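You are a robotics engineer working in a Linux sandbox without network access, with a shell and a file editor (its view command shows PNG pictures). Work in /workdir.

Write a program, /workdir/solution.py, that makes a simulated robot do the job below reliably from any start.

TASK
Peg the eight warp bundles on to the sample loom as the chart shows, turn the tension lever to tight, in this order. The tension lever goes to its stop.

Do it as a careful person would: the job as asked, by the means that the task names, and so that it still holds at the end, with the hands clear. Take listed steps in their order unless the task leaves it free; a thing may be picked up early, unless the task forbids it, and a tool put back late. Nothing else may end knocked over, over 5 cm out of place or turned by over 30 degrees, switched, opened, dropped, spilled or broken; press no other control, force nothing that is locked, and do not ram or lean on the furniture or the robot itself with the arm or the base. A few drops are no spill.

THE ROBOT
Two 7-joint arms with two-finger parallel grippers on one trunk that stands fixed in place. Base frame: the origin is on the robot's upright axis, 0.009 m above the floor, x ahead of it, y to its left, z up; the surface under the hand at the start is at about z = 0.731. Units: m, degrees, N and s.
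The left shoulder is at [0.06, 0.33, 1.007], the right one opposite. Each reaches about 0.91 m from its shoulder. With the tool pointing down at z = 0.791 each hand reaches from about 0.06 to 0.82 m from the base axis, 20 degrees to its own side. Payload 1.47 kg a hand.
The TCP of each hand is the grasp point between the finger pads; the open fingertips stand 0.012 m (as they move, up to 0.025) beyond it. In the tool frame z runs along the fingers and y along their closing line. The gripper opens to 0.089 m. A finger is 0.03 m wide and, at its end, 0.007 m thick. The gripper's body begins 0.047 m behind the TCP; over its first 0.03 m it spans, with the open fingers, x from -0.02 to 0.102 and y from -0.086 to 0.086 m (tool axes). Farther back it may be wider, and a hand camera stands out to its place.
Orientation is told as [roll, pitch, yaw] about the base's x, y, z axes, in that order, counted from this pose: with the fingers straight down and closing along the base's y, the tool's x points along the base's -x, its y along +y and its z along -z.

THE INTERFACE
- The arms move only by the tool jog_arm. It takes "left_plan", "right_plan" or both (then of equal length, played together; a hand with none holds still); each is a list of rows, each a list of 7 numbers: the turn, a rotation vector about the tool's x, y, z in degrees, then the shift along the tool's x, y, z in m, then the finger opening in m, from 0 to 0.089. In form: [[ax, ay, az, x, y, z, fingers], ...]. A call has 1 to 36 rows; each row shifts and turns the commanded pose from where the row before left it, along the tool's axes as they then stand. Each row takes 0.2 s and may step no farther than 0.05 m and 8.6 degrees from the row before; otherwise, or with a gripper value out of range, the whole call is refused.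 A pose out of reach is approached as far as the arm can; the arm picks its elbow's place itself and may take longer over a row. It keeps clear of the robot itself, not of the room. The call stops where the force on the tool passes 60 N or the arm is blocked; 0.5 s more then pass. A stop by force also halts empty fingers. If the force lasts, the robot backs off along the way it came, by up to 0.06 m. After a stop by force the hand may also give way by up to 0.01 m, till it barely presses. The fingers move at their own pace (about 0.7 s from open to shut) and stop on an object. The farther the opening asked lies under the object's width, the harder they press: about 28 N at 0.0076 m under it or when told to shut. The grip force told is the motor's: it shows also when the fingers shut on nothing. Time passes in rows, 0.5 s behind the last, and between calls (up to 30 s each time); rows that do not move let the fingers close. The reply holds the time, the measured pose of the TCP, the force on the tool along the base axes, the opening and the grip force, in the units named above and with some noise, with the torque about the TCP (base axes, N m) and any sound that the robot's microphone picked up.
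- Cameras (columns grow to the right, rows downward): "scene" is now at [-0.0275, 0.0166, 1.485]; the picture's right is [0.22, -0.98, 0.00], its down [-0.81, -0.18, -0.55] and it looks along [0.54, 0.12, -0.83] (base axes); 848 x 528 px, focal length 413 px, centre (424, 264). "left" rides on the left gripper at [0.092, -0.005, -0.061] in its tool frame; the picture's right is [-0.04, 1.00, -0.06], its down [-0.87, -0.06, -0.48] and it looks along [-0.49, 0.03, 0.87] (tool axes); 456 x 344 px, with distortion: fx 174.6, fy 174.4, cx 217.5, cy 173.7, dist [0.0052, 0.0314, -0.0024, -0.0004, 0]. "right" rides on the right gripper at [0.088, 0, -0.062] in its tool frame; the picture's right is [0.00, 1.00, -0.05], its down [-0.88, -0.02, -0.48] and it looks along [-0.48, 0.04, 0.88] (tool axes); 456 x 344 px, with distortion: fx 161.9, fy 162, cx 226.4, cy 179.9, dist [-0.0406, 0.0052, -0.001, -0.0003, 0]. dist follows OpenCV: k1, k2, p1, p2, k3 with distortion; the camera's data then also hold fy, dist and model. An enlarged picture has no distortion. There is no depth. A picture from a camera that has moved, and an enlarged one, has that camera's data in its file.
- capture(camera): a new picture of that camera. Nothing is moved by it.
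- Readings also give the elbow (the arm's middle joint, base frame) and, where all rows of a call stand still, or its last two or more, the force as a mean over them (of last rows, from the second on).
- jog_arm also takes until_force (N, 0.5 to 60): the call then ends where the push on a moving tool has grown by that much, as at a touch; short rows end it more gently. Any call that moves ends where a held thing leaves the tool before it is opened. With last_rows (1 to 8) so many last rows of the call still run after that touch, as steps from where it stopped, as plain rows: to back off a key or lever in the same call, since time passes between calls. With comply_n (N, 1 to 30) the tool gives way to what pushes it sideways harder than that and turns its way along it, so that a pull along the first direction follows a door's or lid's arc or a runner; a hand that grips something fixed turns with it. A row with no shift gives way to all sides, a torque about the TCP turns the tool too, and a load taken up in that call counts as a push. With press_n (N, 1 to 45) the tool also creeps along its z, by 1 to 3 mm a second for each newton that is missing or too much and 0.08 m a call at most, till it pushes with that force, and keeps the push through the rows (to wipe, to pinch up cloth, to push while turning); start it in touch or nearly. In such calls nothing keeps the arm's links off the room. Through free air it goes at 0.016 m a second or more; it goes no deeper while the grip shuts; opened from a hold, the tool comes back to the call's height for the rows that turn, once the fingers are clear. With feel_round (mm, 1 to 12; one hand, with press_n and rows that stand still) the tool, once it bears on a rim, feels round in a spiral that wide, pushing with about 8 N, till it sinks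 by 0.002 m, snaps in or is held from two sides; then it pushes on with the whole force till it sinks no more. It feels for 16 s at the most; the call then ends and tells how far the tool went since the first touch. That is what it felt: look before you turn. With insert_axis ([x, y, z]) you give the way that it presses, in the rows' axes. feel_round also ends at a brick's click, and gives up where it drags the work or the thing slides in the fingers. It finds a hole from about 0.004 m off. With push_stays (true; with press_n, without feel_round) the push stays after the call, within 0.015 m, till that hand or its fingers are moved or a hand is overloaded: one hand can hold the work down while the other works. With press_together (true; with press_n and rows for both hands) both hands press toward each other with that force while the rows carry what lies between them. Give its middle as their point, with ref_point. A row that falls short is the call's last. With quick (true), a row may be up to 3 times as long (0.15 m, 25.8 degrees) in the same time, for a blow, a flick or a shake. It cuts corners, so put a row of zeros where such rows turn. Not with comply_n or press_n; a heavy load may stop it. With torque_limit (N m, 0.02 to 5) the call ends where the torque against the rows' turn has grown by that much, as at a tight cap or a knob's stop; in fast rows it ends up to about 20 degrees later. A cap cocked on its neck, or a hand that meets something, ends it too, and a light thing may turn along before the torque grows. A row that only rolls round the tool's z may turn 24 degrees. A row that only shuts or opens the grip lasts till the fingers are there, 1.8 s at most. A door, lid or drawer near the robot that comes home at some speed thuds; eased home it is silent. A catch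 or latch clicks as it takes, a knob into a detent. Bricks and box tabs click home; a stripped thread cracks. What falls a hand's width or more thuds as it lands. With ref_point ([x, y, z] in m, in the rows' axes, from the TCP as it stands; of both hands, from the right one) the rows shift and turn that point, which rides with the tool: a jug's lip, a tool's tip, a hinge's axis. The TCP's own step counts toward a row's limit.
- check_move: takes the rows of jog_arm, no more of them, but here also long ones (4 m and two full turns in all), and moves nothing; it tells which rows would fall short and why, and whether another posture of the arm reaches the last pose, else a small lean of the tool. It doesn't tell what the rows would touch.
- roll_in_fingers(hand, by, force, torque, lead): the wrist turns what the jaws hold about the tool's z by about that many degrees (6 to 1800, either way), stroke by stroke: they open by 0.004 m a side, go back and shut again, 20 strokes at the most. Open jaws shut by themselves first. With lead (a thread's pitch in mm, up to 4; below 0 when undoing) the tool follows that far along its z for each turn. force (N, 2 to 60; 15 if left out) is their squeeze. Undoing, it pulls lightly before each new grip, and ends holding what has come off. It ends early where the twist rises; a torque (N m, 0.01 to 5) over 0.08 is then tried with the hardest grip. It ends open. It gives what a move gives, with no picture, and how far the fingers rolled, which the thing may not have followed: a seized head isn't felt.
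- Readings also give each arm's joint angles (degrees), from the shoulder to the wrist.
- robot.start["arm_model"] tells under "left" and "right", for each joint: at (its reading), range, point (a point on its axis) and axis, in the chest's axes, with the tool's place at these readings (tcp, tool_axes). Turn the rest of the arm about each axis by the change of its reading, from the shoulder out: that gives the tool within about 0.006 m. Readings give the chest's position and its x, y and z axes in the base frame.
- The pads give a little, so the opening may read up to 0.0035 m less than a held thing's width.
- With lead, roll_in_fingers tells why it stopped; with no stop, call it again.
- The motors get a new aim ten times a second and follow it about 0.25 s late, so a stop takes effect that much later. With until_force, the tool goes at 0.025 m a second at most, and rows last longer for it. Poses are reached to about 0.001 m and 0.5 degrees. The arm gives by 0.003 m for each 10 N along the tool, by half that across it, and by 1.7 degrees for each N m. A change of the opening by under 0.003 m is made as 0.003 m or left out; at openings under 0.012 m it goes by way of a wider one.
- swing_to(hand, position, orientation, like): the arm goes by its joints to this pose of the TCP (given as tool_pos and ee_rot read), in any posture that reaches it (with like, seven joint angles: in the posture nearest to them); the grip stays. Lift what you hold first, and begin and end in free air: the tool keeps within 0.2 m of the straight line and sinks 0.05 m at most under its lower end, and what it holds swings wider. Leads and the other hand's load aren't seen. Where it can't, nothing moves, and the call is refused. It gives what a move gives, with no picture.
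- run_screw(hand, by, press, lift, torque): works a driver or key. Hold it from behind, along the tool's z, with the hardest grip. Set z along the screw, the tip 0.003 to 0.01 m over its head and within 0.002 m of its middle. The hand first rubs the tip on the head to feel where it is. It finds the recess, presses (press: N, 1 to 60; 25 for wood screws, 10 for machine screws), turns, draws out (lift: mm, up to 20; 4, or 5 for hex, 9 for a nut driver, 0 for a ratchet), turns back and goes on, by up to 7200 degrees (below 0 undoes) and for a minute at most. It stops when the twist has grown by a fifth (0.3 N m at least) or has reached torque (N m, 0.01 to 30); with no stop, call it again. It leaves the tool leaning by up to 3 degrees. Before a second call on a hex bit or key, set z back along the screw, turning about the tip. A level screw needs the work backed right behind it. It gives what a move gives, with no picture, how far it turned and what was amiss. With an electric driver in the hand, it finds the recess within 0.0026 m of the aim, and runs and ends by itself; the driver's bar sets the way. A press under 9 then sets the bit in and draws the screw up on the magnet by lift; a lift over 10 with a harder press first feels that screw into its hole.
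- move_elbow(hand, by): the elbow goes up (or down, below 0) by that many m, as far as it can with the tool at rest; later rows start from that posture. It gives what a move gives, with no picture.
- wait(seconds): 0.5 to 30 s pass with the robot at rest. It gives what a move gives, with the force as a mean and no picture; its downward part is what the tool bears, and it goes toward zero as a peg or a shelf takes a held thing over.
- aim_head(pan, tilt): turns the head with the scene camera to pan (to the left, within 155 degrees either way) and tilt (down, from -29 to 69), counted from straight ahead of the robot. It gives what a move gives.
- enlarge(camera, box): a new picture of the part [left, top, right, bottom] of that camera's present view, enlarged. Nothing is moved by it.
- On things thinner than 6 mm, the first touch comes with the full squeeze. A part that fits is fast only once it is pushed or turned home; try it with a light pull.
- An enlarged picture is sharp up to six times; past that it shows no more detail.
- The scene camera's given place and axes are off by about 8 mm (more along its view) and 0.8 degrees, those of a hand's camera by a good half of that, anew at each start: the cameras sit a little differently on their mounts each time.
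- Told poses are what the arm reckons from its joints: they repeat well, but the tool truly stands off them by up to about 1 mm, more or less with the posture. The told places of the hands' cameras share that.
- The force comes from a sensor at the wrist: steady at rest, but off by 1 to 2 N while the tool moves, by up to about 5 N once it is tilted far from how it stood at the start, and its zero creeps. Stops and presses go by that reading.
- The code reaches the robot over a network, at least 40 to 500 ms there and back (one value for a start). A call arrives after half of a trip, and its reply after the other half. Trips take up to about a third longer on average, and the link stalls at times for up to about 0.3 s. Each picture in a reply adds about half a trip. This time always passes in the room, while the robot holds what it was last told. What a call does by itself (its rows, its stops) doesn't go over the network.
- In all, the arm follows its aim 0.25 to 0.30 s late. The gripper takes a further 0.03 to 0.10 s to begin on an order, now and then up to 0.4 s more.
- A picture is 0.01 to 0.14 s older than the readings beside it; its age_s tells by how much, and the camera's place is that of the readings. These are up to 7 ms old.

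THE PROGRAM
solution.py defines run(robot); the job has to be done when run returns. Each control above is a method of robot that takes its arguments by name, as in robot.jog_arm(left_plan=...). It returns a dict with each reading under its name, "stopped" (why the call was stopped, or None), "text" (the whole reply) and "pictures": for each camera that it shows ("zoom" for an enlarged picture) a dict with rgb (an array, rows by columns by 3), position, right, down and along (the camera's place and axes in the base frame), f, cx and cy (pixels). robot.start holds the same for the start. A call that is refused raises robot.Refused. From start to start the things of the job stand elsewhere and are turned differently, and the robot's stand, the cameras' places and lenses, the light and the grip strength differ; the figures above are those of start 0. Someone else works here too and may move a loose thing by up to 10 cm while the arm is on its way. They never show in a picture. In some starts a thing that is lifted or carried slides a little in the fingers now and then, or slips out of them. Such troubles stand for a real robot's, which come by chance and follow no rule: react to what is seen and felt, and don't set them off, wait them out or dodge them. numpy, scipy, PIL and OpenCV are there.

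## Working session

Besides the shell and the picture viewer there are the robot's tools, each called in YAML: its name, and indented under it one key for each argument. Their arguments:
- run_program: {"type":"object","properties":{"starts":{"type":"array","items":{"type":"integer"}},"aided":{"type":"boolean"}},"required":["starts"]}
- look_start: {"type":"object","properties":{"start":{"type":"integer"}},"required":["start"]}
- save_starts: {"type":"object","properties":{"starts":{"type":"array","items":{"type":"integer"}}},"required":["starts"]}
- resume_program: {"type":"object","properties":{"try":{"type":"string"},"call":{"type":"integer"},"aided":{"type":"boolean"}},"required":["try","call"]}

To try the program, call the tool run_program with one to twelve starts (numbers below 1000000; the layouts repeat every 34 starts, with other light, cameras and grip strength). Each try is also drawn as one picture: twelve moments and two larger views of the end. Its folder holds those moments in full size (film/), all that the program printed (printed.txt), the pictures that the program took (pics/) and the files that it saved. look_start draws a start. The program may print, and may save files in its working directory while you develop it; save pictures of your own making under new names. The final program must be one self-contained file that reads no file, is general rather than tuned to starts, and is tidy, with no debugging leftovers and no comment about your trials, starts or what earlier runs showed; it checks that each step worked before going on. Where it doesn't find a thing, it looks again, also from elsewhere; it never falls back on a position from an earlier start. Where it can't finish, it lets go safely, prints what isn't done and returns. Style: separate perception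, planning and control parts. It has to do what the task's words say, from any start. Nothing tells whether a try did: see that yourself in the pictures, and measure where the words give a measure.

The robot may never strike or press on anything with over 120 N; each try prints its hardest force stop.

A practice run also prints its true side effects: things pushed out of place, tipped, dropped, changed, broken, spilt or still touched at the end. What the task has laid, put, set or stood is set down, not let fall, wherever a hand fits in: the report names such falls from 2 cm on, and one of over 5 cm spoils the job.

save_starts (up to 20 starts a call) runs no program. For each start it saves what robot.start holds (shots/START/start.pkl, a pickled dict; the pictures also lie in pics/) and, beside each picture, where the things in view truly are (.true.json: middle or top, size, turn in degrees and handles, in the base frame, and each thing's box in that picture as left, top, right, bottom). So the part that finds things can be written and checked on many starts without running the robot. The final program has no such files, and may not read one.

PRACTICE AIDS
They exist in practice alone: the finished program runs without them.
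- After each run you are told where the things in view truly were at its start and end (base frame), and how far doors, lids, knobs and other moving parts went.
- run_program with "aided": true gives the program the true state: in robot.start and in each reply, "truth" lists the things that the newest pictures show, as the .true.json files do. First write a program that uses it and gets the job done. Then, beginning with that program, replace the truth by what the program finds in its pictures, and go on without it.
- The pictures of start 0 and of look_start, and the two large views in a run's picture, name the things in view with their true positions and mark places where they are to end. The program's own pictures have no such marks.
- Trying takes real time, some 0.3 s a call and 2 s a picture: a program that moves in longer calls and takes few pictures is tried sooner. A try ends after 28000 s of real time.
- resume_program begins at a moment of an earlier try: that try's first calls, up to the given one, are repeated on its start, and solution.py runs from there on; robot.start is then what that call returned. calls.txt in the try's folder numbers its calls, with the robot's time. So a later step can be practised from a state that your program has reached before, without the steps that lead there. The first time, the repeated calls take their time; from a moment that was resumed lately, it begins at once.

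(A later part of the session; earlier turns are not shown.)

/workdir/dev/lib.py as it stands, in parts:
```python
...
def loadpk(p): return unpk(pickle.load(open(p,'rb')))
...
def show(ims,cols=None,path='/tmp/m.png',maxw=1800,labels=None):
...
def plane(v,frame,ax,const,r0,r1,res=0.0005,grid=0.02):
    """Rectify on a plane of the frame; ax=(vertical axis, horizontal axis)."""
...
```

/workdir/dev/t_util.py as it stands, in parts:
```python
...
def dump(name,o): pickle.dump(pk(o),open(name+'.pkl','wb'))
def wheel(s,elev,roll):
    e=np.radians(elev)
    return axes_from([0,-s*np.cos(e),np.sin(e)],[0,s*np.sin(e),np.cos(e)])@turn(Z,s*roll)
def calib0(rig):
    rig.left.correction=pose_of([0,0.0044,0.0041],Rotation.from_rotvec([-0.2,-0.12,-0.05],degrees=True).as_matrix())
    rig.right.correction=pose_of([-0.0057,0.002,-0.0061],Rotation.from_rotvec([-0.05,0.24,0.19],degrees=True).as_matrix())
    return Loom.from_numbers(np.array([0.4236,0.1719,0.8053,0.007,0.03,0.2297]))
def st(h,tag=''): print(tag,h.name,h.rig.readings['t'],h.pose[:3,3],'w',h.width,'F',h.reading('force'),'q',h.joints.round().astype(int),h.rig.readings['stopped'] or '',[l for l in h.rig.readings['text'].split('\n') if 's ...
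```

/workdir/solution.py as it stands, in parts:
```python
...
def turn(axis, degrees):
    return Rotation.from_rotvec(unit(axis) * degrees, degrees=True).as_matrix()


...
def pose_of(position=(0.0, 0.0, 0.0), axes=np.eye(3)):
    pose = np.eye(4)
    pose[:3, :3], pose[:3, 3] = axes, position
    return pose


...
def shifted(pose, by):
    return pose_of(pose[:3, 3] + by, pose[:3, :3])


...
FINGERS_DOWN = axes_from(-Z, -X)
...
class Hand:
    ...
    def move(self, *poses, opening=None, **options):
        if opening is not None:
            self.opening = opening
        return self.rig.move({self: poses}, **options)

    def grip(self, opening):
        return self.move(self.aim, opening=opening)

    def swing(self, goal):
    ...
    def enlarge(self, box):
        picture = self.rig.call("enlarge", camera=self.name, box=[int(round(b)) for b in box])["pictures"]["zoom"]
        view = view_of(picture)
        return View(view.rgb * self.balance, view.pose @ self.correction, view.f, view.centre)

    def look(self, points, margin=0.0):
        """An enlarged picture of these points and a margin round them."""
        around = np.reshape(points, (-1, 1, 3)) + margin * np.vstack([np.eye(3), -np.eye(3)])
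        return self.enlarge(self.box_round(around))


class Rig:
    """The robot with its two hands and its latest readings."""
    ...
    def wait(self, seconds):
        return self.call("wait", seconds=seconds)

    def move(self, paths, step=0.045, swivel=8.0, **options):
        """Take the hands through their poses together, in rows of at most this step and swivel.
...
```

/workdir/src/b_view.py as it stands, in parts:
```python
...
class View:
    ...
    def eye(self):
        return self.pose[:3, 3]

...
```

```bash
cd /workdir && cat src/m_kin.py src/p_rig.py dev/lib.py dev/t_util.py dev/t_survey.py dev/t_hang.py
```

```text
# ======================================================================================
# Planning: the arms
# ======================================================================================

class Kinematics:
    """One arm's joints, in degrees."""

    def __init__(self, model, chest):
        self.at, self.limits = np.array(model["at"]), np.array(model["range"])
        self.points = apply(chest, model["point"])
        self.axes = unit(np.array(model["axis"]) @ chest[:3, :3].T)
        self.skews = np.array([np.cross(np.eye(3), axis) for axis in self.axes])
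        tool_axes = Rotation.from_matrix(np.array(model["tool_axes"]).T).as_matrix()
        self.tool = chest @ pose_of(model["tcp"], tool_axes)
        self.shoulder = self.points[0]

    def forward(self, joints):
        """The tool's pose, and a point and the direction of each joint's axis."""
        moved, points, axes = np.eye(4), [], []
        for angle, point, axis, skew in zip(np.radians(joints - self.at), self.points, self.axes, self.skews):
            points.append(apply(moved, point))
            axes.append(moved[:3, :3] @ axis)
            turned = np.eye(3) + np.sin(angle) * skew + (1 - np.cos(angle)) * skew @ skew
            moved = moved @ pose_of(point - turned @ point, turned)
        return moved @ self.tool, np.array(points), np.array(axes)

    def solve(self, goal, joints, free=np.ones(7)):
        """The posture nearest to `joints` that reaches the goal, limits aside; None if there is none."""
        for _ in range(50):
            tool, points, axes = self.forward(joints)
            error = np.r_[goal[:3, 3] - tool[:3, 3], 0.3 * np.radians(rotvec(goal[:3, :3] @ tool[:3, :3].T))]
            if norm(error) < 3e-4:
                return joints
            jacobian = np.vstack([np.cross(axes, tool[:3, 3] - points).T, 0.3 * axes.T]) * free
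            step = np.degrees(jacobian.T @ np.linalg.solve(jacobian @ jacobian.T + 2e-4 * np.eye(6), error))
            joints = joints + step * min(1.0, 20.0 / np.abs(step).max())
        return None

    def spare(self, joints):
        """How far the posture is from the nearest joint limit."""
        return np.min([joints - self.limits[:, 0], self.limits[:, 1] - joints])

    def elbow_up(self, goal):
        """The posture with the elbow on top and the wrist bent the natural way; None if out of reach."""
        seed = np.array([0.0, 10.0, 0.0, 100.0, 0.0, 80.0, 0.0])
        facing = heading(self.forward(seed)[0][:3, 3] - self.shoulder)
        wrist = goal[:3, 3] - 0.25 * goal[:3, 2]
        seed[0] = wrap(heading(wrist - self.shoulder) - facing) * np.sign(self.axes[0, 2])
        seeds = [seed + [0, 0, 0, 0, twist, 0, 0] for twist in range(-150, 151, 50)]
        seed = max(seeds, key=lambda joints: self.forward(joints)[0][:3, 2] @ goal[:3, 2])
        tool, _, axes = self.forward(seed)
        seed[6] = heading(tool[:3, :3].T @ goal[:3, 0]) * np.sign(axes[6] @ tool[:3, 2])
        joints = self.solve(goal, seed, free=np.array([1, 1, 0, 1, 1, 1, 1]))
        if joints is None:
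            return None
        joints = wrap(joints)
        return joints if self.spare(joints) > 4.0 else None


# ======================================================================================
# Control: moving and looking
# ======================================================================================

WIDE_OPEN = 0.089
MOST_ROWS = 36
CLEAR_SIGHT = turn(Y, -19.0) @ Z   # in tool axes: where the hand camera sees past the fingers


class Trouble(Exception):
    """A step did not work."""


class Hand:
    """One arm with its gripper and camera."""

    def __init__(self, rig, name):
        self.rig, self.name = rig, name
        self.side = 1.0 if name == "left" else -1.0
        start = rig.robot.start
        chest = pose_of(start["chest position"], np.array(start["chest axes"]).T)
        self.kinematics = Kinematics(start["arm_model"][name], chest)
        self.lens = start["pictures"][name]
        self.told_mount = inverse(self.pose) @ camera_pose(self.lens)
        self.correction = np.eye(4)
        self.balance = np.ones(3, np.float32)
        self.aim = self.pose
        self.opening = min(self.width, WIDE_OPEN)

    def reading(self, name):
        return np.array(self.rig.readings[f"{self.name}_{name}"], float)

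    @property
    def pose(self):
        axes = Rotation.from_euler("xyz", self.reading("ee_rot"), degrees=True).as_matrix() @ FINGERS_DOWN
        return pose_of(self.reading("tool_pos"), axes)

    @property
    def width(self):
        return float(self.reading("gripper_width"))

    @property
    def joints(self):
        return self.reading("joint angles")

    @property
    def mount(self):
        return self.told_mount @ self.correction

    @property
    def other(self):
        return self.rig.right if self is self.rig.left else self.rig.left

    def move(self, *poses, opening=None, **options):
        if opening is not None:
            self.opening = opening
        return self.rig.move({self: poses}, **options)

    def grip(self, opening):
        return self.move(self.aim, opening=opening)

    def swing(self, goal):
        joints = self.kinematics.elbow_up(goal)
        if joints is None:
            raise Trouble(f"the {self.name} hand cannot reach {np.round(goal[:3, 3], 2)}")
        angles = Rotation.from_matrix(goal[:3, :3] @ FINGERS_DOWN.T).as_euler("xyz", degrees=True)
        reply = self.rig.call("swing_to", hand=self.name, position=goal[:3, 3].tolist(),
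                              orientation=angles.tolist(), like=joints.tolist())
        self.aim = goal
        if not self.arrived(reply):
            raise Trouble(f"the {self.name} arm was stopped on its way")

    def arrived(self, reply):
        """Whether the tool is where it was sent; if not, later moves go on from where it is."""
        off = inverse(self.aim) @ self.pose
        if reply["stopped"] or norm(off[:3, 3]) > 0.004 or norm(rotvec(off[:3, :3])) > 2.5:
            self.aim = self.pose
            return False
        return True

    def bearing(self, target):
        return heading(target - self.kinematics.shoulder)

    def viewpoint(self, target, distance, yaw, tilt=0.0, toward=0.0):
        """The tool pose that shows the target from this distance, looking down but for a tilt toward a heading."""
        axes = turn(turn(Z, toward) @ Y, -tilt) @ turn(Z, yaw) @ turn(Y, 19.0) @ FINGERS_DOWN
        return pose_of(target - axes @ (self.mount[:3, 3] + distance * CLEAR_SIGHT), axes)

    def box_round(self, points):
        """The part of the camera's own picture that holds these points."""
        lens = self.lens
        local = apply(inverse(self.pose @ self.mount), np.reshape(points, (-1, 3)))
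        flat = np.clip(local[:, :2] / np.maximum(local[:, 2:], 1e-3), -1.7, 1.7)
        squared = np.minimum(norm(flat) ** 2, 2.0)[:, None]
        k1, k2 = lens.get("dist", [0.0, 0.0])[:2]
        pixels = lens["f"] * flat * (1 + k1 * squared + k2 * squared ** 2) + [lens["cx"], lens["cy"]]
        size = np.array(lens["rgb"].shape[1::-1])
        low = np.clip(pixels.min(0), 0, size - 40)
        return np.r_[low, np.clip(pixels.max(0), low + 40, size)]

    def enlarge(self, box):
        picture = self.rig.call("enlarge", camera=self.name, box=[int(round(b)) for b in box])["pictures"]["zoom"]
        view = view_of(picture)
        return View(view.rgb * self.balance, view.pose @ self.correction, view.f, view.centre)

    def look(self, points, margin=0.0):
        """An enlarged picture of these points and a margin round them."""
        around = np.reshape(points, (-1, 1, 3)) + margin * np.vstack([np.eye(3), -np.eye(3)])
        return self.enlarge(self.box_round(around))


class Rig:
    """The robot with its two hands and its latest readings."""

    def __init__(self, robot):
        self.robot = robot
        self.readings = robot.start
        self.left, self.right = self.hands = Hand(self, "left"), Hand(self, "right")

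    def call(self, control, **arguments):
        try:
            reply = getattr(self.robot, control)(**arguments)
        except self.robot.Refused as refusal:
            raise Trouble(f"{control} was refused: {refusal}") from refusal
        if "left_tool_pos" in reply:
            self.readings = reply
        return reply

    def wait(self, seconds):
        return self.call("wait", seconds=seconds)

    def move(self, paths, step=0.045, swivel=8.0, **options):
        """Take the hands through their poses together, in rows of at most this step and swivel.

        Returns whether all arrived.
        """
        tracks = {hand: [hand.aim] for hand in paths}
        for goals in zip(*paths.values()):
            legs = [(track, track[-1], goal) for track, goal in zip(tracks.values(), goals)]
            ways = [inverse(origin) @ goal for _, origin, goal in legs]
            count = int(max(max(norm(way[:3, 3]) / step, norm(rotvec(way[:3, :3])) / swivel) for way in ways)) + 1
            for track, origin, goal in legs:
                track += [blend(origin, goal, (k + 1) / count) for k in range(count)]
        for first in range(0, len(next(iter(tracks.values()))) - 1, MOST_ROWS):
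            plans = {}
            for hand, track in tracks.items():
                part = track[first:first + MOST_ROWS + 1]
                ways = [inverse(a) @ b for a, b in zip(part, part[1:])]
                plans[f"{hand.name}_plan"] = [np.r_[rotvec(w[:3, :3]), w[:3, 3], hand.opening].tolist() for w in ways]
            reply = self.call("jog_arm", **plans, **options)
            for hand, track in tracks.items():
                hand.aim = track[:first + MOST_ROWS + 1][-1]
            if not all([hand.arrived(reply) for hand in tracks]):
                return False
        return True


import glob, pickle, sys, os, time, json
for _f in sorted(glob.glob('/workdir/src/[a-z]_*.py')): exec(compile(open(_f).read(), _f, 'exec'))
from PIL import Image
np.set_printoptions(precision=4, suppress=True, linewidth=200)
def unpk(o):
    if isinstance(o,dict) and o.get('view')==1: return View(o['rgb'].astype(np.float32),o['pose'],o['f'],o['centre'])
    if isinstance(o,list): return [unpk(x) for x in o]
    if isinstance(o,dict): return {k:unpk(x) for k,x in o.items()}
    return o
def loadpk(p): return unpk(pickle.load(open(p,'rb')))
def u8(a):
    a=np.clip(a,0,255).astype(np.uint8)
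    return np.ascontiguousarray(np.repeat(a[...,None],3,2) if a.ndim==2 else a)
def show(ims,cols=None,path='/tmp/m.png',maxw=1800,labels=None):
    ims=[u8(i) for i in ims]; cols=cols or len(ims)
    h=max(i.shape[0] for i in ims); w=max(i.shape[1] for i in ims)
    W=np.zeros((h*((len(ims)+cols-1)//cols),w*cols,3),np.uint8)
    for k,i in enumerate(ims):
        if labels: cv2.putText(i,str(labels[k]),(2,14),0,0.5,(255,255,0),1)
        W[(k//cols)*h:(k//cols)*h+i.shape[0],(k%cols)*w:(k%cols)*w+i.shape[1]]=i
    im=Image.fromarray(W)
    if im.width>maxw: im=im.resize((maxw,int(im.height*maxw/im.width)),Image.LANCZOS)
    im.save(path)
def pic(path):
    d=json.load(open(path[:-4]+'.json')); d['rgb']=np.array(Image.open(path).convert('RGB')); return view_of(d)
def survey(s):
    """Survey of dev start s with corrected camera poses."""
    new=s in (4,6,7,8,10); d=loadpk(f'/workdir/runs/{"009" if new else "008"}_start{s}/survey.pkl')
    def fix(o,c):
        if isinstance(o,View): o.pose=o.pose@c
        elif isinstance(o,list): [fix(x,c) for x in o]
    for k,v in d.items():
        if isinstance(k,tuple) and k[1] in ('left','right') and not new: fix(v,d['corr'][k[1]])
    for h in d['sight']: fix(d['sight'][h],d['corr'][h])
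    d['loom']=Loom.from_numbers(d['loom']); return d
def plane(v,frame,ax,const,r0,r1,res=0.0005,grid=0.02):
    """Rectify on a plane of the frame; ax=(vertical axis, horizontal axis)."""
    a=np.arange(r0[1],r0[0],-res); b=np.arange(r1[0],r1[1],res); P=np.full((len(a),len(b),3),const,float)
    P[...,ax[0]]=a[:,None]; P[...,ax[1]]=b[None,:]; W=apply(frame,P); im=u8(v.colours(W)*v.shows(W)[...,None])
    for g in np.arange(-1,1,grid):
        i=int(round((r0[1]-g)/res)); j=int(round((g-r1[0])/res))
        if 0<=i<len(a): im[i,::4]=(0,255,255); cv2.putText(im,str(round(g*1000)),(0,i),0,0.35,(255,255,0),1)
        if 0<=j<len(b): im[::4,j]=(0,255,255); cv2.putText(im,str(round(g*1000)),(j,10),0,0.35,(255,255,0),1)
    return im
np.set_printoptions(precision=4, suppress=True, linewidth=200)
import pickle, time
def pk(o):
    if isinstance(o,View): return dict(view=1,rgb=np.clip(o.rgb,0,255).astype(np.uint8),pose=o.pose,f=o.f,centre=o.centre)
    if isinstance(o,(list,tuple)): return [pk(x) for x in o]
    if isinstance(o,dict): return {k:pk(x) for k,x in o.items()}
    return o
def dump(name,o): pickle.dump(pk(o),open(name+'.pkl','wb'))
def wheel(s,elev,roll):
    e=np.radians(elev)
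    return axes_from([0,-s*np.cos(e),np.sin(e)],[0,s*np.sin(e),np.cos(e)])@turn(Z,s*roll)
def calib0(rig):
    rig.left.correction=pose_of([0,0.0044,0.0041],Rotation.from_rotvec([-0.2,-0.12,-0.05],degrees=True).as_matrix())
    rig.right.correction=pose_of([-0.0057,0.002,-0.0061],Rotation.from_rotvec([-0.05,0.24,0.19],degrees=True).as_matrix())
    return Loom.from_numbers(np.array([0.4236,0.1719,0.8053,0.007,0.03,0.2297]))
def st(h,tag=''): print(tag,h.name,h.rig.readings['t'],h.pose[:3,3],'w',h.width,'F',h.reading('force'),'q',h.joints.round().astype(int),h.rig.readings['stopped'] or '',[l for l in h.rig.readings['text'].split('\n') if 'sound' in l or 'hear' in l])
import pickle, time
def run(robot):
    rig = Rig(robot); L,R = rig.hands; out={}
    mid=np.array([0.5,0.08,ROUGH_BAR_HEIGHT])
    R.swing(pose_of([0.42,-0.36,1.06],turn(Z,60)@FINGERS_DOWN))
    L.swing(L.viewpoint(mid,0.40,-80))
    v=L.look(mid,0.27)
    loom=find_loom(v,mid)
    sight={}
    c=loom.holes.mean((0,1))
    for h in rig.hands:
        s=h.side; sight[h.name]=[]
        if h is R: L.swing(pose_of([0.42,0.45,1.06],turn(Z,-60)@FINGERS_DOWN))
        for i,(d,yaw,tilt,sway) in enumerate([(0.25,35,30,0),(0.22,70,35,-60),(0.36,100,25,0),(0.22,130,30,70),(0.20,185,0,0)]):
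            g=h.viewpoint(c,d,h.bearing(c)-s*yaw,tilt,h.bearing(c)+s*sway)
            try: h.swing(g)
            except Trouble as e: print(h.name,i,e); continue
            v=h.look(loom.holes,0.025); f=sight_holes(v,loom); print(len(f),end='; ')
            if len(f)>=4:
                sight[h.name].append((v.seen_from(v.pose@inverse(h.correction)),f))
                loom,corr,miss=adjust(loom,sight); h.correction=corr[h.name]
        out['lever',h.name]=h.look(loom.point(-0.03,-0.17,0.0),0.1)
        fs=[]
        for w in (0.089,0.03,0.089):
            if fs: h.grip(w)
            if len(fs)<2: fs.append((h.look(apply(h.pose,[[0,w/2,0.005],[0,-w/2,0.005]]),0.025),h.pose,h.width))
        out['fingers',h.name]=fs
        ch=loom.point(0.40,0.30,0.04)
        try:
            h.swing(h.viewpoint(ch,0.36 if h is L else 0.55,h.bearing(ch)-s*70,50 if h is L else 62,h.bearing(ch)-5))
            out['chart',h.name]=h.look(ch,0.26)
        except Trouble as e: print(e)
        for k,(y,tilt) in enumerate([(0.30,0),(0.30,15)]):
            t=loom.point(0.13,s*y,-0.065)
            try: h.swing(h.viewpoint(t,0.40,loom.yaw-s*90,tilt,loom.yaw))
            except Trouble as e: print(e); continue
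            pts=[loom.point(x,s*yy,-0.065) for x in(-0.12,0.38) for yy in (0.11,0.53)]
            b=h.box_round(pts); tiles=[h.enlarge(b)]
            n=2
            xs=np.linspace(b[0],b[2],3); ys=np.linspace(b[1],b[3],n+1)
            for i in range(2):
                for j in range(n): tiles.append(h.enlarge([max(0,xs[i]-2),max(0,ys[j]-2),min(456,xs[i+1]+2),min(344,ys[j+1]+2)]))
            out['side',h.name,k]=tiles
    for name,pts,m in (('loom',loom.holes,0.09),('lever',loom.point(-0.02,-0.16,0),0.09),('stand',loom.point(0.38,-0.2,0.05),0.22)):
        sc=view_of(robot.start['pictures']['scene']); px=sc.project(np.reshape(pts,(-1,1,3))+m*np.vstack([np.eye(3),-np.eye(3)])).reshape(-1,2)
        out['scene',name]=view_of(robot.enlarge(camera='scene',box=[int(x) for x in np.clip(np.r_[px.min(0),px.max(0)],0,[848,528,848,528])])['pictures']['zoom'])
    for k,(t,d,tilt,tw) in enumerate([(loom.point(0.0,-0.16,-0.01),0.25,55,90),(loom.point(0.0,-0.16,-0.01),0.25,5,90)]):
        R.swing(R.viewpoint(t,d,loom.yaw+90,tilt,loom.yaw+tw)); out['leverside',k]=R.look(t,0.11); out['leverwide',k]=R.enlarge([0,0,456,344])
    for h in rig.hands: h.correction=corr[h.name]
    loom,corr,miss=adjust(loom,sight); print('\n',loom.numbers().round(4).tolist(),round(miss*1000,2))
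    for k,v in corr.items(): print(k,(v[:3,3]*1000).round(1),rotvec(v[:3,:3]).round(2))
    def pk(o):
        if isinstance(o,View): return dict(view=1,rgb=o.rgb.astype(np.uint8),pose=o.pose,f=o.f,centre=o.centre)
        if isinstance(o,(list,tuple)): return [pk(x) for x in o]
        if isinstance(o,dict): return {k:pk(x) for k,x in o.items()}
        return o
    out.update(sight=sight,loom=loom.numbers(),corr=corr)
    pickle.dump(pk(out),open('survey.pkl','wb'))
def run(robot):
    rig=Rig(robot); L,R=rig.hands; loom=calib0(rig); out=[]
    g=pose_of([0.5962,0.5376,0.7649],turn(Z,98.3)@FINGERS_DOWN)
    R.swing(pose_of([0.5,-0.25,1.2],wheel(-1,0,-90)))
    L.swing(shifted(g,0.1*Z)); out.append(L.look(g[:3,3]-0.02*Z,0.035))
    L.move(shifted(g,0.01*Z),opening=0.028); L.move(g,step=0.004); L.grip(0); st(L)
    L.move(shifted(g,0.34*Z),step=0.03)
    L.swing(pose_of([0.5,0.02,1.47],wheel(1,0,0))); st(L)
    P=np.array([0.5,0,1.225])
    R.swing(pose_of([0.5,-0.10,1.21],wheel(-1,-20,-180))); st(R)
    out+=[R.look(P,0.12),R.look(P,0.04)]
    for x,z,e in [(0.5,1.15,70),(0.5,1.1,70),(0.5,1.15,85),(0.5,1.2,85),(0.55,1.15,85),(0.45,1.15,85)]:
        w=inverse(R.aim)@pose_of([x,-0.03,z],wheel(-1,e,-180))
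        print(x,z,e,R.kinematics.elbow_up(R.aim@w),robot.check_move(right_plan=[np.r_[rotvec(w[:3,:3]),w[:3,3],0.089].tolist()])['text'][:200])
    R.move(pose_of([0.5,-0.03,1.15],wheel(-1,70,-180))); st(R)
    out+=[R.look(P,0.2),R.look(P,0.04)]
    R.move(pose_of([0.5,-0.09,1.17],wheel(-1,70,-180)))
    out+=[R.look(P,0.04)]
    R.move(pose_of([0.5,0.02,1.16],wheel(-1,70,-180)),opening=0.05)
    out+=[R.look(P,0.04),L.enlarge([0,0,456,344])]
    dump('hang',out)
```

View /workdir/start0/pics/000_scene.png

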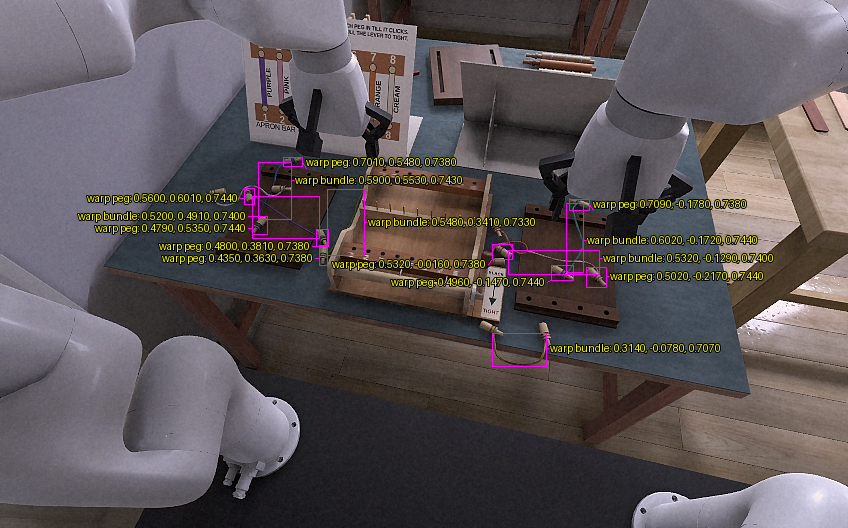

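```bash
cd /workdir && rm -f /tmp/m.png && python -c "
exec(open('dev/lib.py').read())
d=loadpk('runs/011_start0/hang.pkl')
show([v.rgb for v in d],4)
for v in d: print(v.eye, v.f, v.centre)
"; cat runs/011_start0/calls.txt; cat runs/011_start0/printed.txt
```

```text
[0.6154 0.4538 0.924 ] 1080.8 [233.7 251.2]
[ 0.5046 -0.193   1.1492] 295.7 [236.7 116.4]
[ 0.5047 -0.1931  1.1492] 911.4 [243.7 -29.2]
[0.5044 0.0305 1.057 ] 150.3 [216.5 179.7]
[0.5044 0.0303 1.057 ] 745.7 [243.1 160.5]
[ 0.5041 -0.0295  1.0766] 591.4 [243.6 393.2]
[0.5034 0.0809 1.0672] 776.6 [241.5 -78. ]
[0.5065 0.0792 1.5564] 181.3 [219.2 173.4]
1 3.1 s swing_to
2 6.0 s swing_to
3 6.2 s enlarge
4 7.5 s jog_arm
5 8.8 s jog_arm
6 10.1 s jog_arm
7 13.3 s jog_arm
8 15.9 s swing_to
9 18.8 s swing_to
10 19.0 s enlarge
11 19.2 s enlarge
12 19.5 s check_move
13 19.9 s check_move
14 20.1 s check_move
15 20.3 s check_move
16 20.5 s check_move
17 20.7 s check_move
18 23.8 s jog_arm
19 24.0 s enlarge
20 24.2 s enlarge
21 25.4 s jog_arm
22 25.6 s enlarge
23 27.0 s jog_arm
24 27.2 s enlarge
25 27.5 s enlarge
 left 10.1 [0.596  0.5377 0.7653] w 0.0156 F [-0.4  0.   0.1] q [ -22   35    0  103    0   42 -103]  []
 left 15.9 [0.4997 0.0194 1.4703] w 0.0156 F [ 2.  -3.6  2.4] q [  3   1   7  76  88  80 -77]  []
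 right 18.8 [ 0.5003 -0.0998  1.2091] w 0.0889 F [ 0.2  0.5 -0.4] q [  2  -7  -1 110  70  85  79]  []
0.5 1.15 70 [ 22.3127  34.8026   0.     120.7159 148.0745 143.2524  39.8417] every row is in reach
0.5 1.1 70 [ 21.6521  42.8889   0.     117.5043 143.8028 147.4319  35.3868] every row is in reach
0.5 1.15 85 [ 31.0853  42.0053   0.     113.9636 170.5182 153.0584  50.3177] every row is in reach
0.5 1.2 85 None every row is in reach
0.55 1.15 85 None every row is in reach
0.45 1.15 85 [ 33.8928  37.4608   0.     123.6305 168.9056 157.9171  45.675 ] every row is in reach
 right 23.8 [ 0.5001 -0.0301  1.1506] w 0.0889 F [-0.2  0.2 -1.1] q [  8  36  14 119 137 139  32]  []
```

View /tmp/m.png

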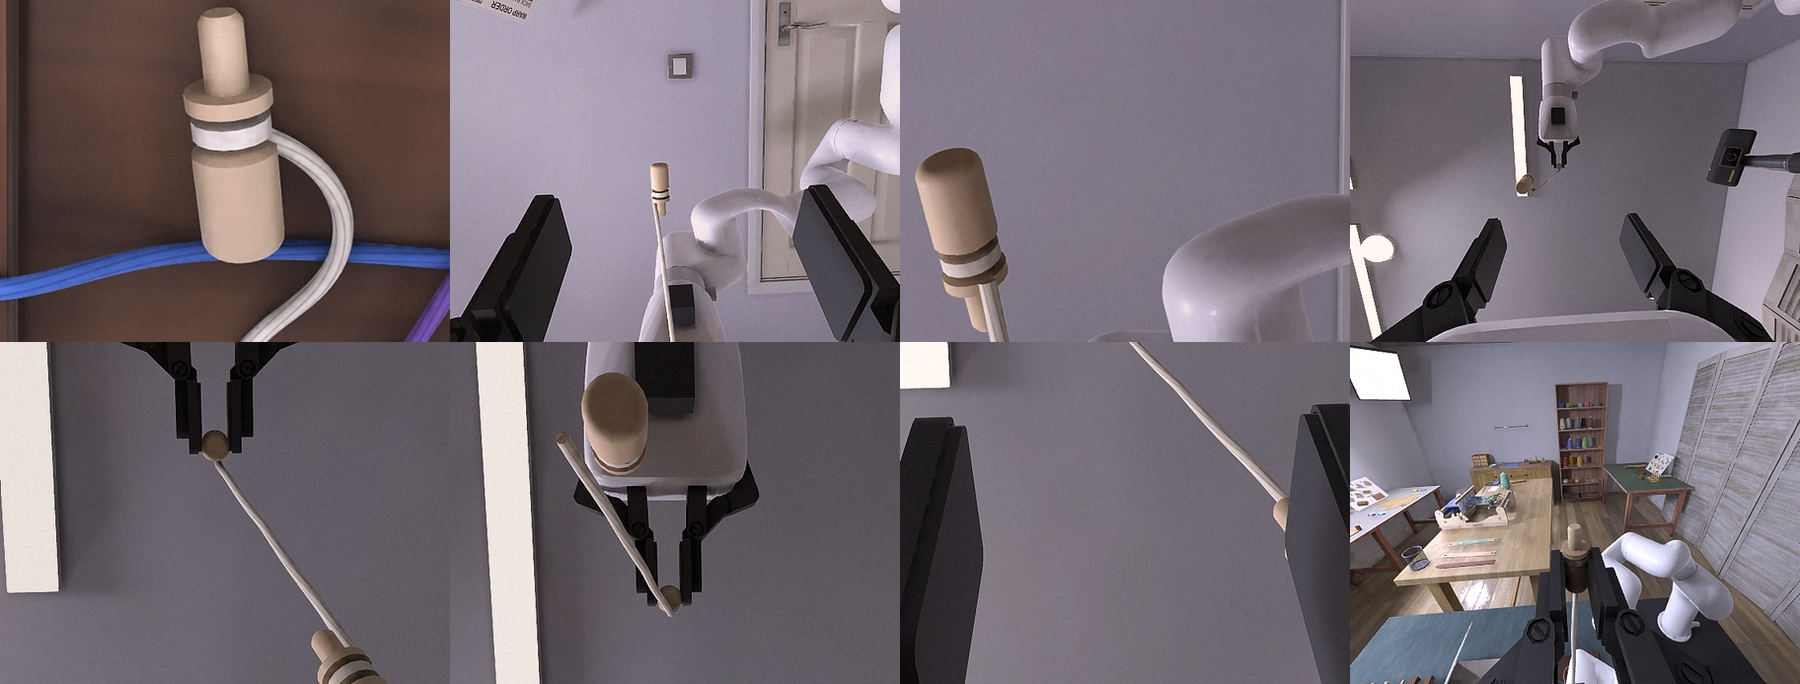

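```bash
cd /workdir && cat > dev/t_swing.py <<'EOF'
def run(robot):
    rig=Rig(robot); L,R=rig.hands; loom=calib0(rig); out=[]
    g=pose_of([0.5962,0.5376,0.7649],turn(Z,98.3)@FINGERS_DOWN)
    R.swing(pose_of([0.5,-0.16,1.21],wheel(-1,-20,-180)))
    L.swing(shifted(g,0.1*Z))
    L.move(shifted(g,0.01*Z),opening=0.028); L.move(g,step=0.004); L.grip(0); st(L)
    L.move(shifted(g,0.34*Z),step=0.03)
    L.swing(pose_of([0.5,0.02,1.47],wheel(1,0,0))); st(L)
    P=np.array([0.5,0,1.225])
    for k in range(5):
        for i in range(5):
            out.append(R.look(P,0.09))
        rig.wait(6)
    r=robot.enlarge(camera='right',box=[0,0,100,100]); print({k:(v if k!='pictures' else {kk:vv for kk,vv in v['zoom'].items() if kk!='rgb'}) for k,v in r.items()})
    dump('hang',out)
EOF
cat src/[a-p]_*.py dev/t_util.py dev/t_swing.py > solution.py
```

```text
(no output)
```

run_program:
  starts: [0]

```text
start 0: the program ran to its end; ended at 58 s after 38 calls; force stops 0; side effects: warp peg cream back is still touched; picture: runs/012_start0/film.png
truly, at the start (base frame, m): warp bundle middle [0.52, 0.491, 0.74]; warp peg middle [0.56, 0.601, 0.744], turned 131.0 degrees; warp peg middle [0.48, 0.381, 0.738], turned -49.0 degrees; warp bundle middle [0.532, -0.129, 0.74]; warp peg middle [0.502, -0.217, 0.744], turned 134.0 degrees; warp peg middle [0.532, -0.016, 0.738], turned 153.0 degrees; warp bundle middle [0.59, 0.553, 0.743]; warp peg middle [0.479, 0.535, 0.744], turned -97.0 degrees; warp peg middle [0.701, 0.548, 0.738], turned -150.0 degrees; warp bundle middle [0.602, -0.172, 0.744]; warp peg middle [0.496, -0.147, 0.744], turned 155.0 degrees; warp peg middle [0.709, -0.178, 0.738], turned 165.0 degrees; warp bundle middle [0.548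, 0.341, 0.733]; warp peg middle [0.435, 0.363, 0.738], turned 107.0 degrees; warp peg middle [0.669, 0.334, 0.738], turned -89.0 degrees; warp bundle middle [0.314, -0.078, 0.707]
truly, at the end (base frame, m): warp bundle middle [0.516, 0.484, 0.74]; warp peg middle [0.579, 0.566, 0.745], turned 90.0 degrees; warp peg middle [0.48, 0.381, 0.738], turned -49.0 degrees; warp bundle middle [0.532, -0.129, 0.74]; warp peg middle [0.502, -0.217, 0.744], turned 134.0 degrees; warp peg middle [0.532, -0.016, 0.738], turned 153.0 degrees; warp bundle middle [0.59, 0.541, 0.744]; warp peg middle [0.479, 0.535, 0.744], turned -97.0 degrees; warp peg middle [0.701, 0.548, 0.738], turned -150.0 degrees; warp bundle middle [0.602, -0.172, 0.744]; warp peg middle [0.496, -0.147, 0.744], turned 155.0 degrees; warp peg middle [0.709, -0.178, 0.738], turned 165.0 degrees; warp bundle middle [0.548, 0.341, 0.733]; warp peg middle [0.435, 0.363, 0.738], turned 107.0 degrees; warp peg middle [0.669, 0.334, 0.738], turned -89.0 degrees; warp bundle middle [0.314, -0.078, 0.707]
 left 11.7 [0.5963 0.5381 0.765 ] w 0.0156 F [ 0.  -0.1  0. ] q [ -22   36    0  102    0   42 -103]  []
 left 17.4 [0.5    0.0195 1.4705] w 0.0156 F [ 1.9 -3.8  3.1] q [  6   1   4  76  88  80 -76]  []
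{'stopped': None, 'text': '3.11 times; it has an f, cx and cy of its own', '3.11 times; it has an f, cx and cy of its own': '', 'pictures': {'position': array([ 0.4986, -0.2477,  1.1496]), 'right': array([-0.9987, -0.0466,  0.0198]), 'down': array([ 0.0264, -0.1444,  0.9891]), 'along': array([-0.0432,  0.9884,  0.1455]), 'f': 503.0, 'cx': 799.3, 'cy': 602.3, 'age_s': 0.025}}
```

```bash
cd /workdir && rm -f /tmp/m.png && python -c "
exec(open('dev/lib.py').read())
d=loadpk('runs/012_start0/hang.pkl')
ims=[plane(v,np.eye(4),(2,0),0.0,(1.17,1.29),(0.41,0.59),0.0005) for v in d]
show(ims,5)
"; cat runs/012_start0/calls.txt | tr '\n' ';'
```

```text
1 5.1 s swing_to;2 7.8 s swing_to;3 9.1 s jog_arm;4 10.3 s jog_arm;5 11.7 s jog_arm;6 14.8 s jog_arm;7 17.4 s swing_to;8 17.6 s enlarge;9 17.8 s enlarge;10 18.1 s enlarge;11 18.3 s enlarge;12 18.6 s enlarge;13 25.3 s wait;14 25.5 s enlarge;15 25.8 s enlarge;16 26.1 s enlarge;17 26.4 s enlarge;18 26.6 s enlarge;19 33.4 s wait;20 33.6 s enlarge;21 33.9 s enlarge;22 34.1 s enlarge;23 34.4 s enlarge;24 34.7 s enlarge;25 41.4 s wait;26 41.6 s enlarge;27 41.9 s enlarge;28 42.1 s enlarge;29 42.4 s enlarge;30 42.6 s enlarge;31 49.4 s wait;32 49.6 s enlarge;33 49.9 s enlarge;34 50.2 s enlarge;35 50.5 s enlarge;36 50.8 s enlarge;37 57.6 s wait;38 57.8 s enlarge;
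```

View /tmp/m.png

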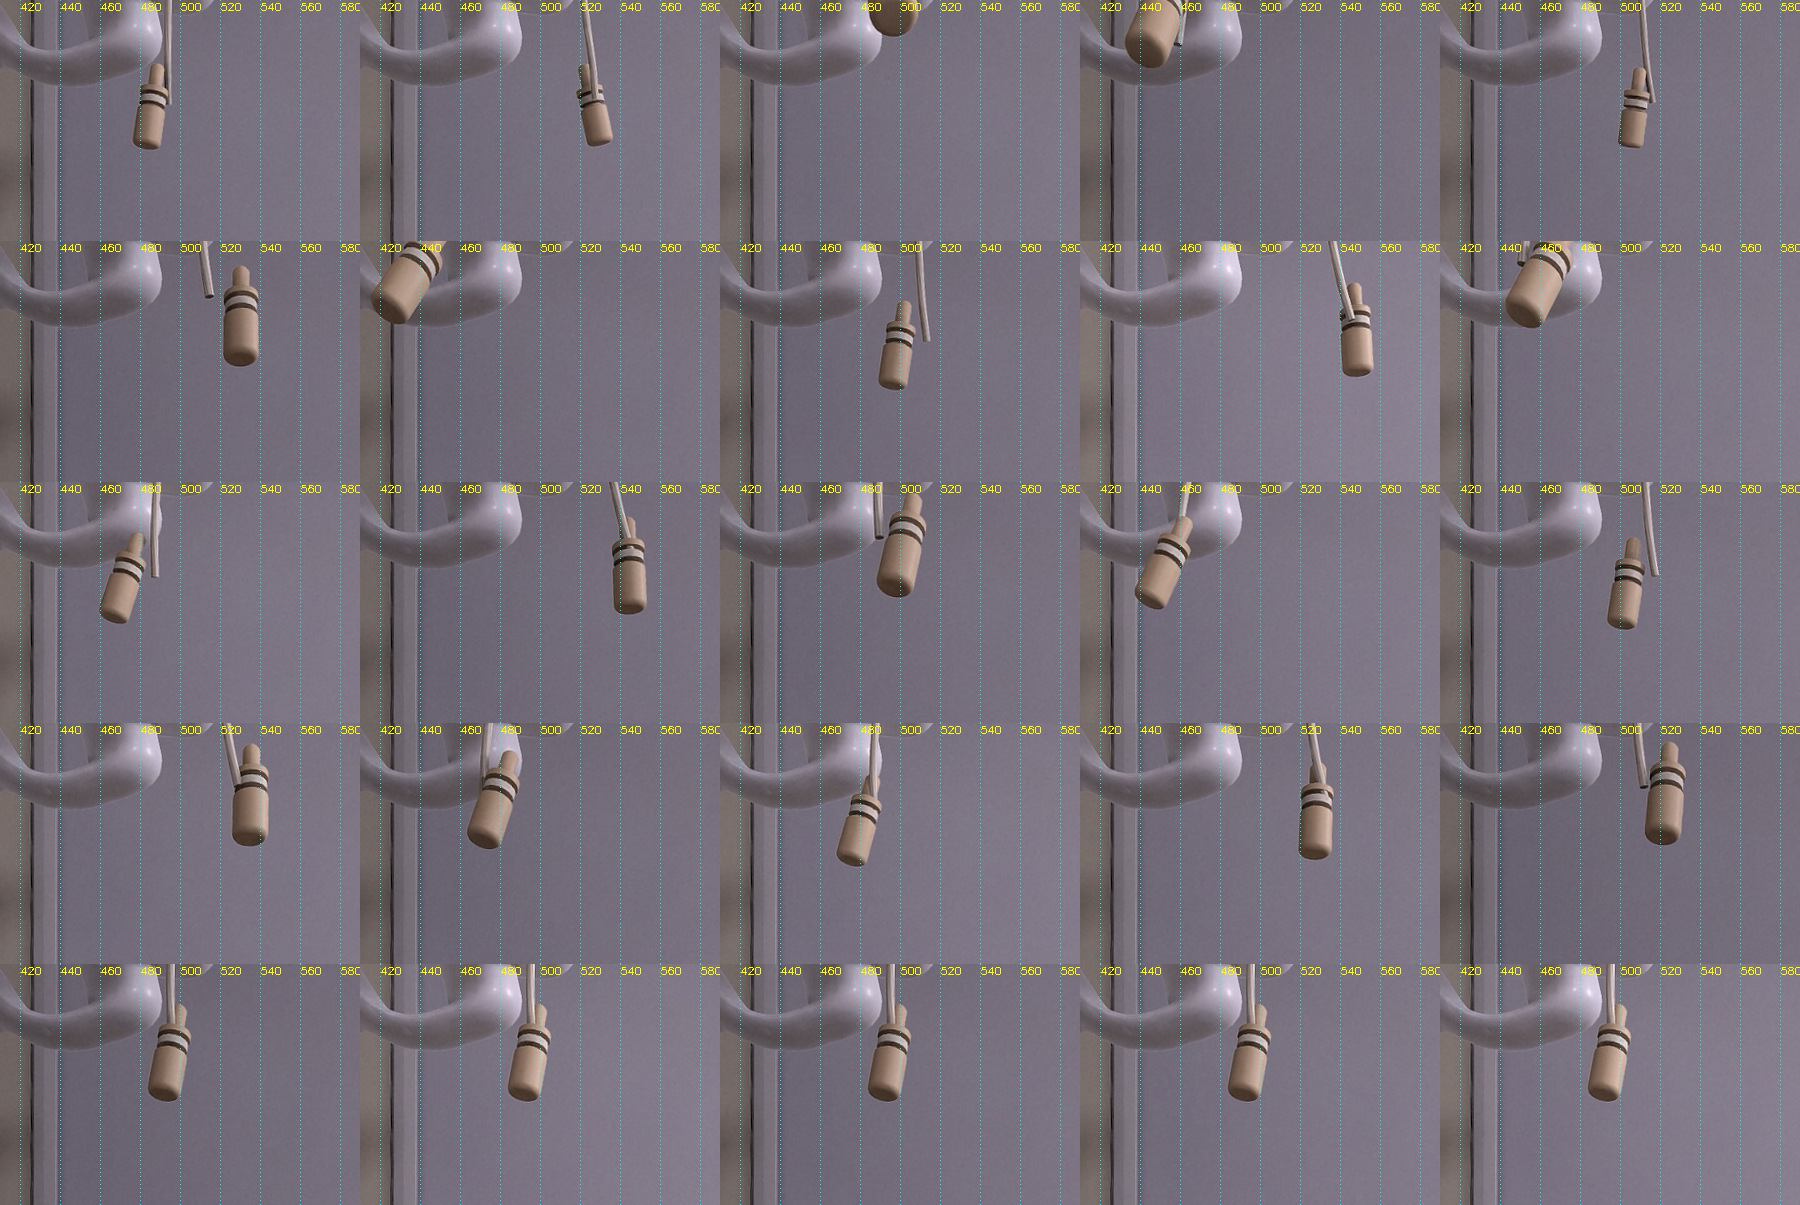

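```bash
cd /workdir
rm -f /tmp/m.png && python -c "
exec(open('dev/lib.py').read())
d=loadpk('runs/011_start0/hang.pkl'); e=loadpk('runs/012_start0/hang.pkl')
fr=pose_of([0.5962,0.5376,0.7445],turn(Z,98.3))
a=plane(d[0],fr,(0,1),0.0,(-0.03,0.04),(-0.02,0.02),0.0001,0.005)
b=plane(e[-1],pose_of([0.495,0,1.245]),(2,0),0.0,(-0.035,0.035),(-0.02,0.02),0.0001,0.005)
c=cv2.resize(d[2].rgb[100:,:200],None,fx=2.8,fy=2.8)
show([a,b,c])
"
```

```text
(no output)
```

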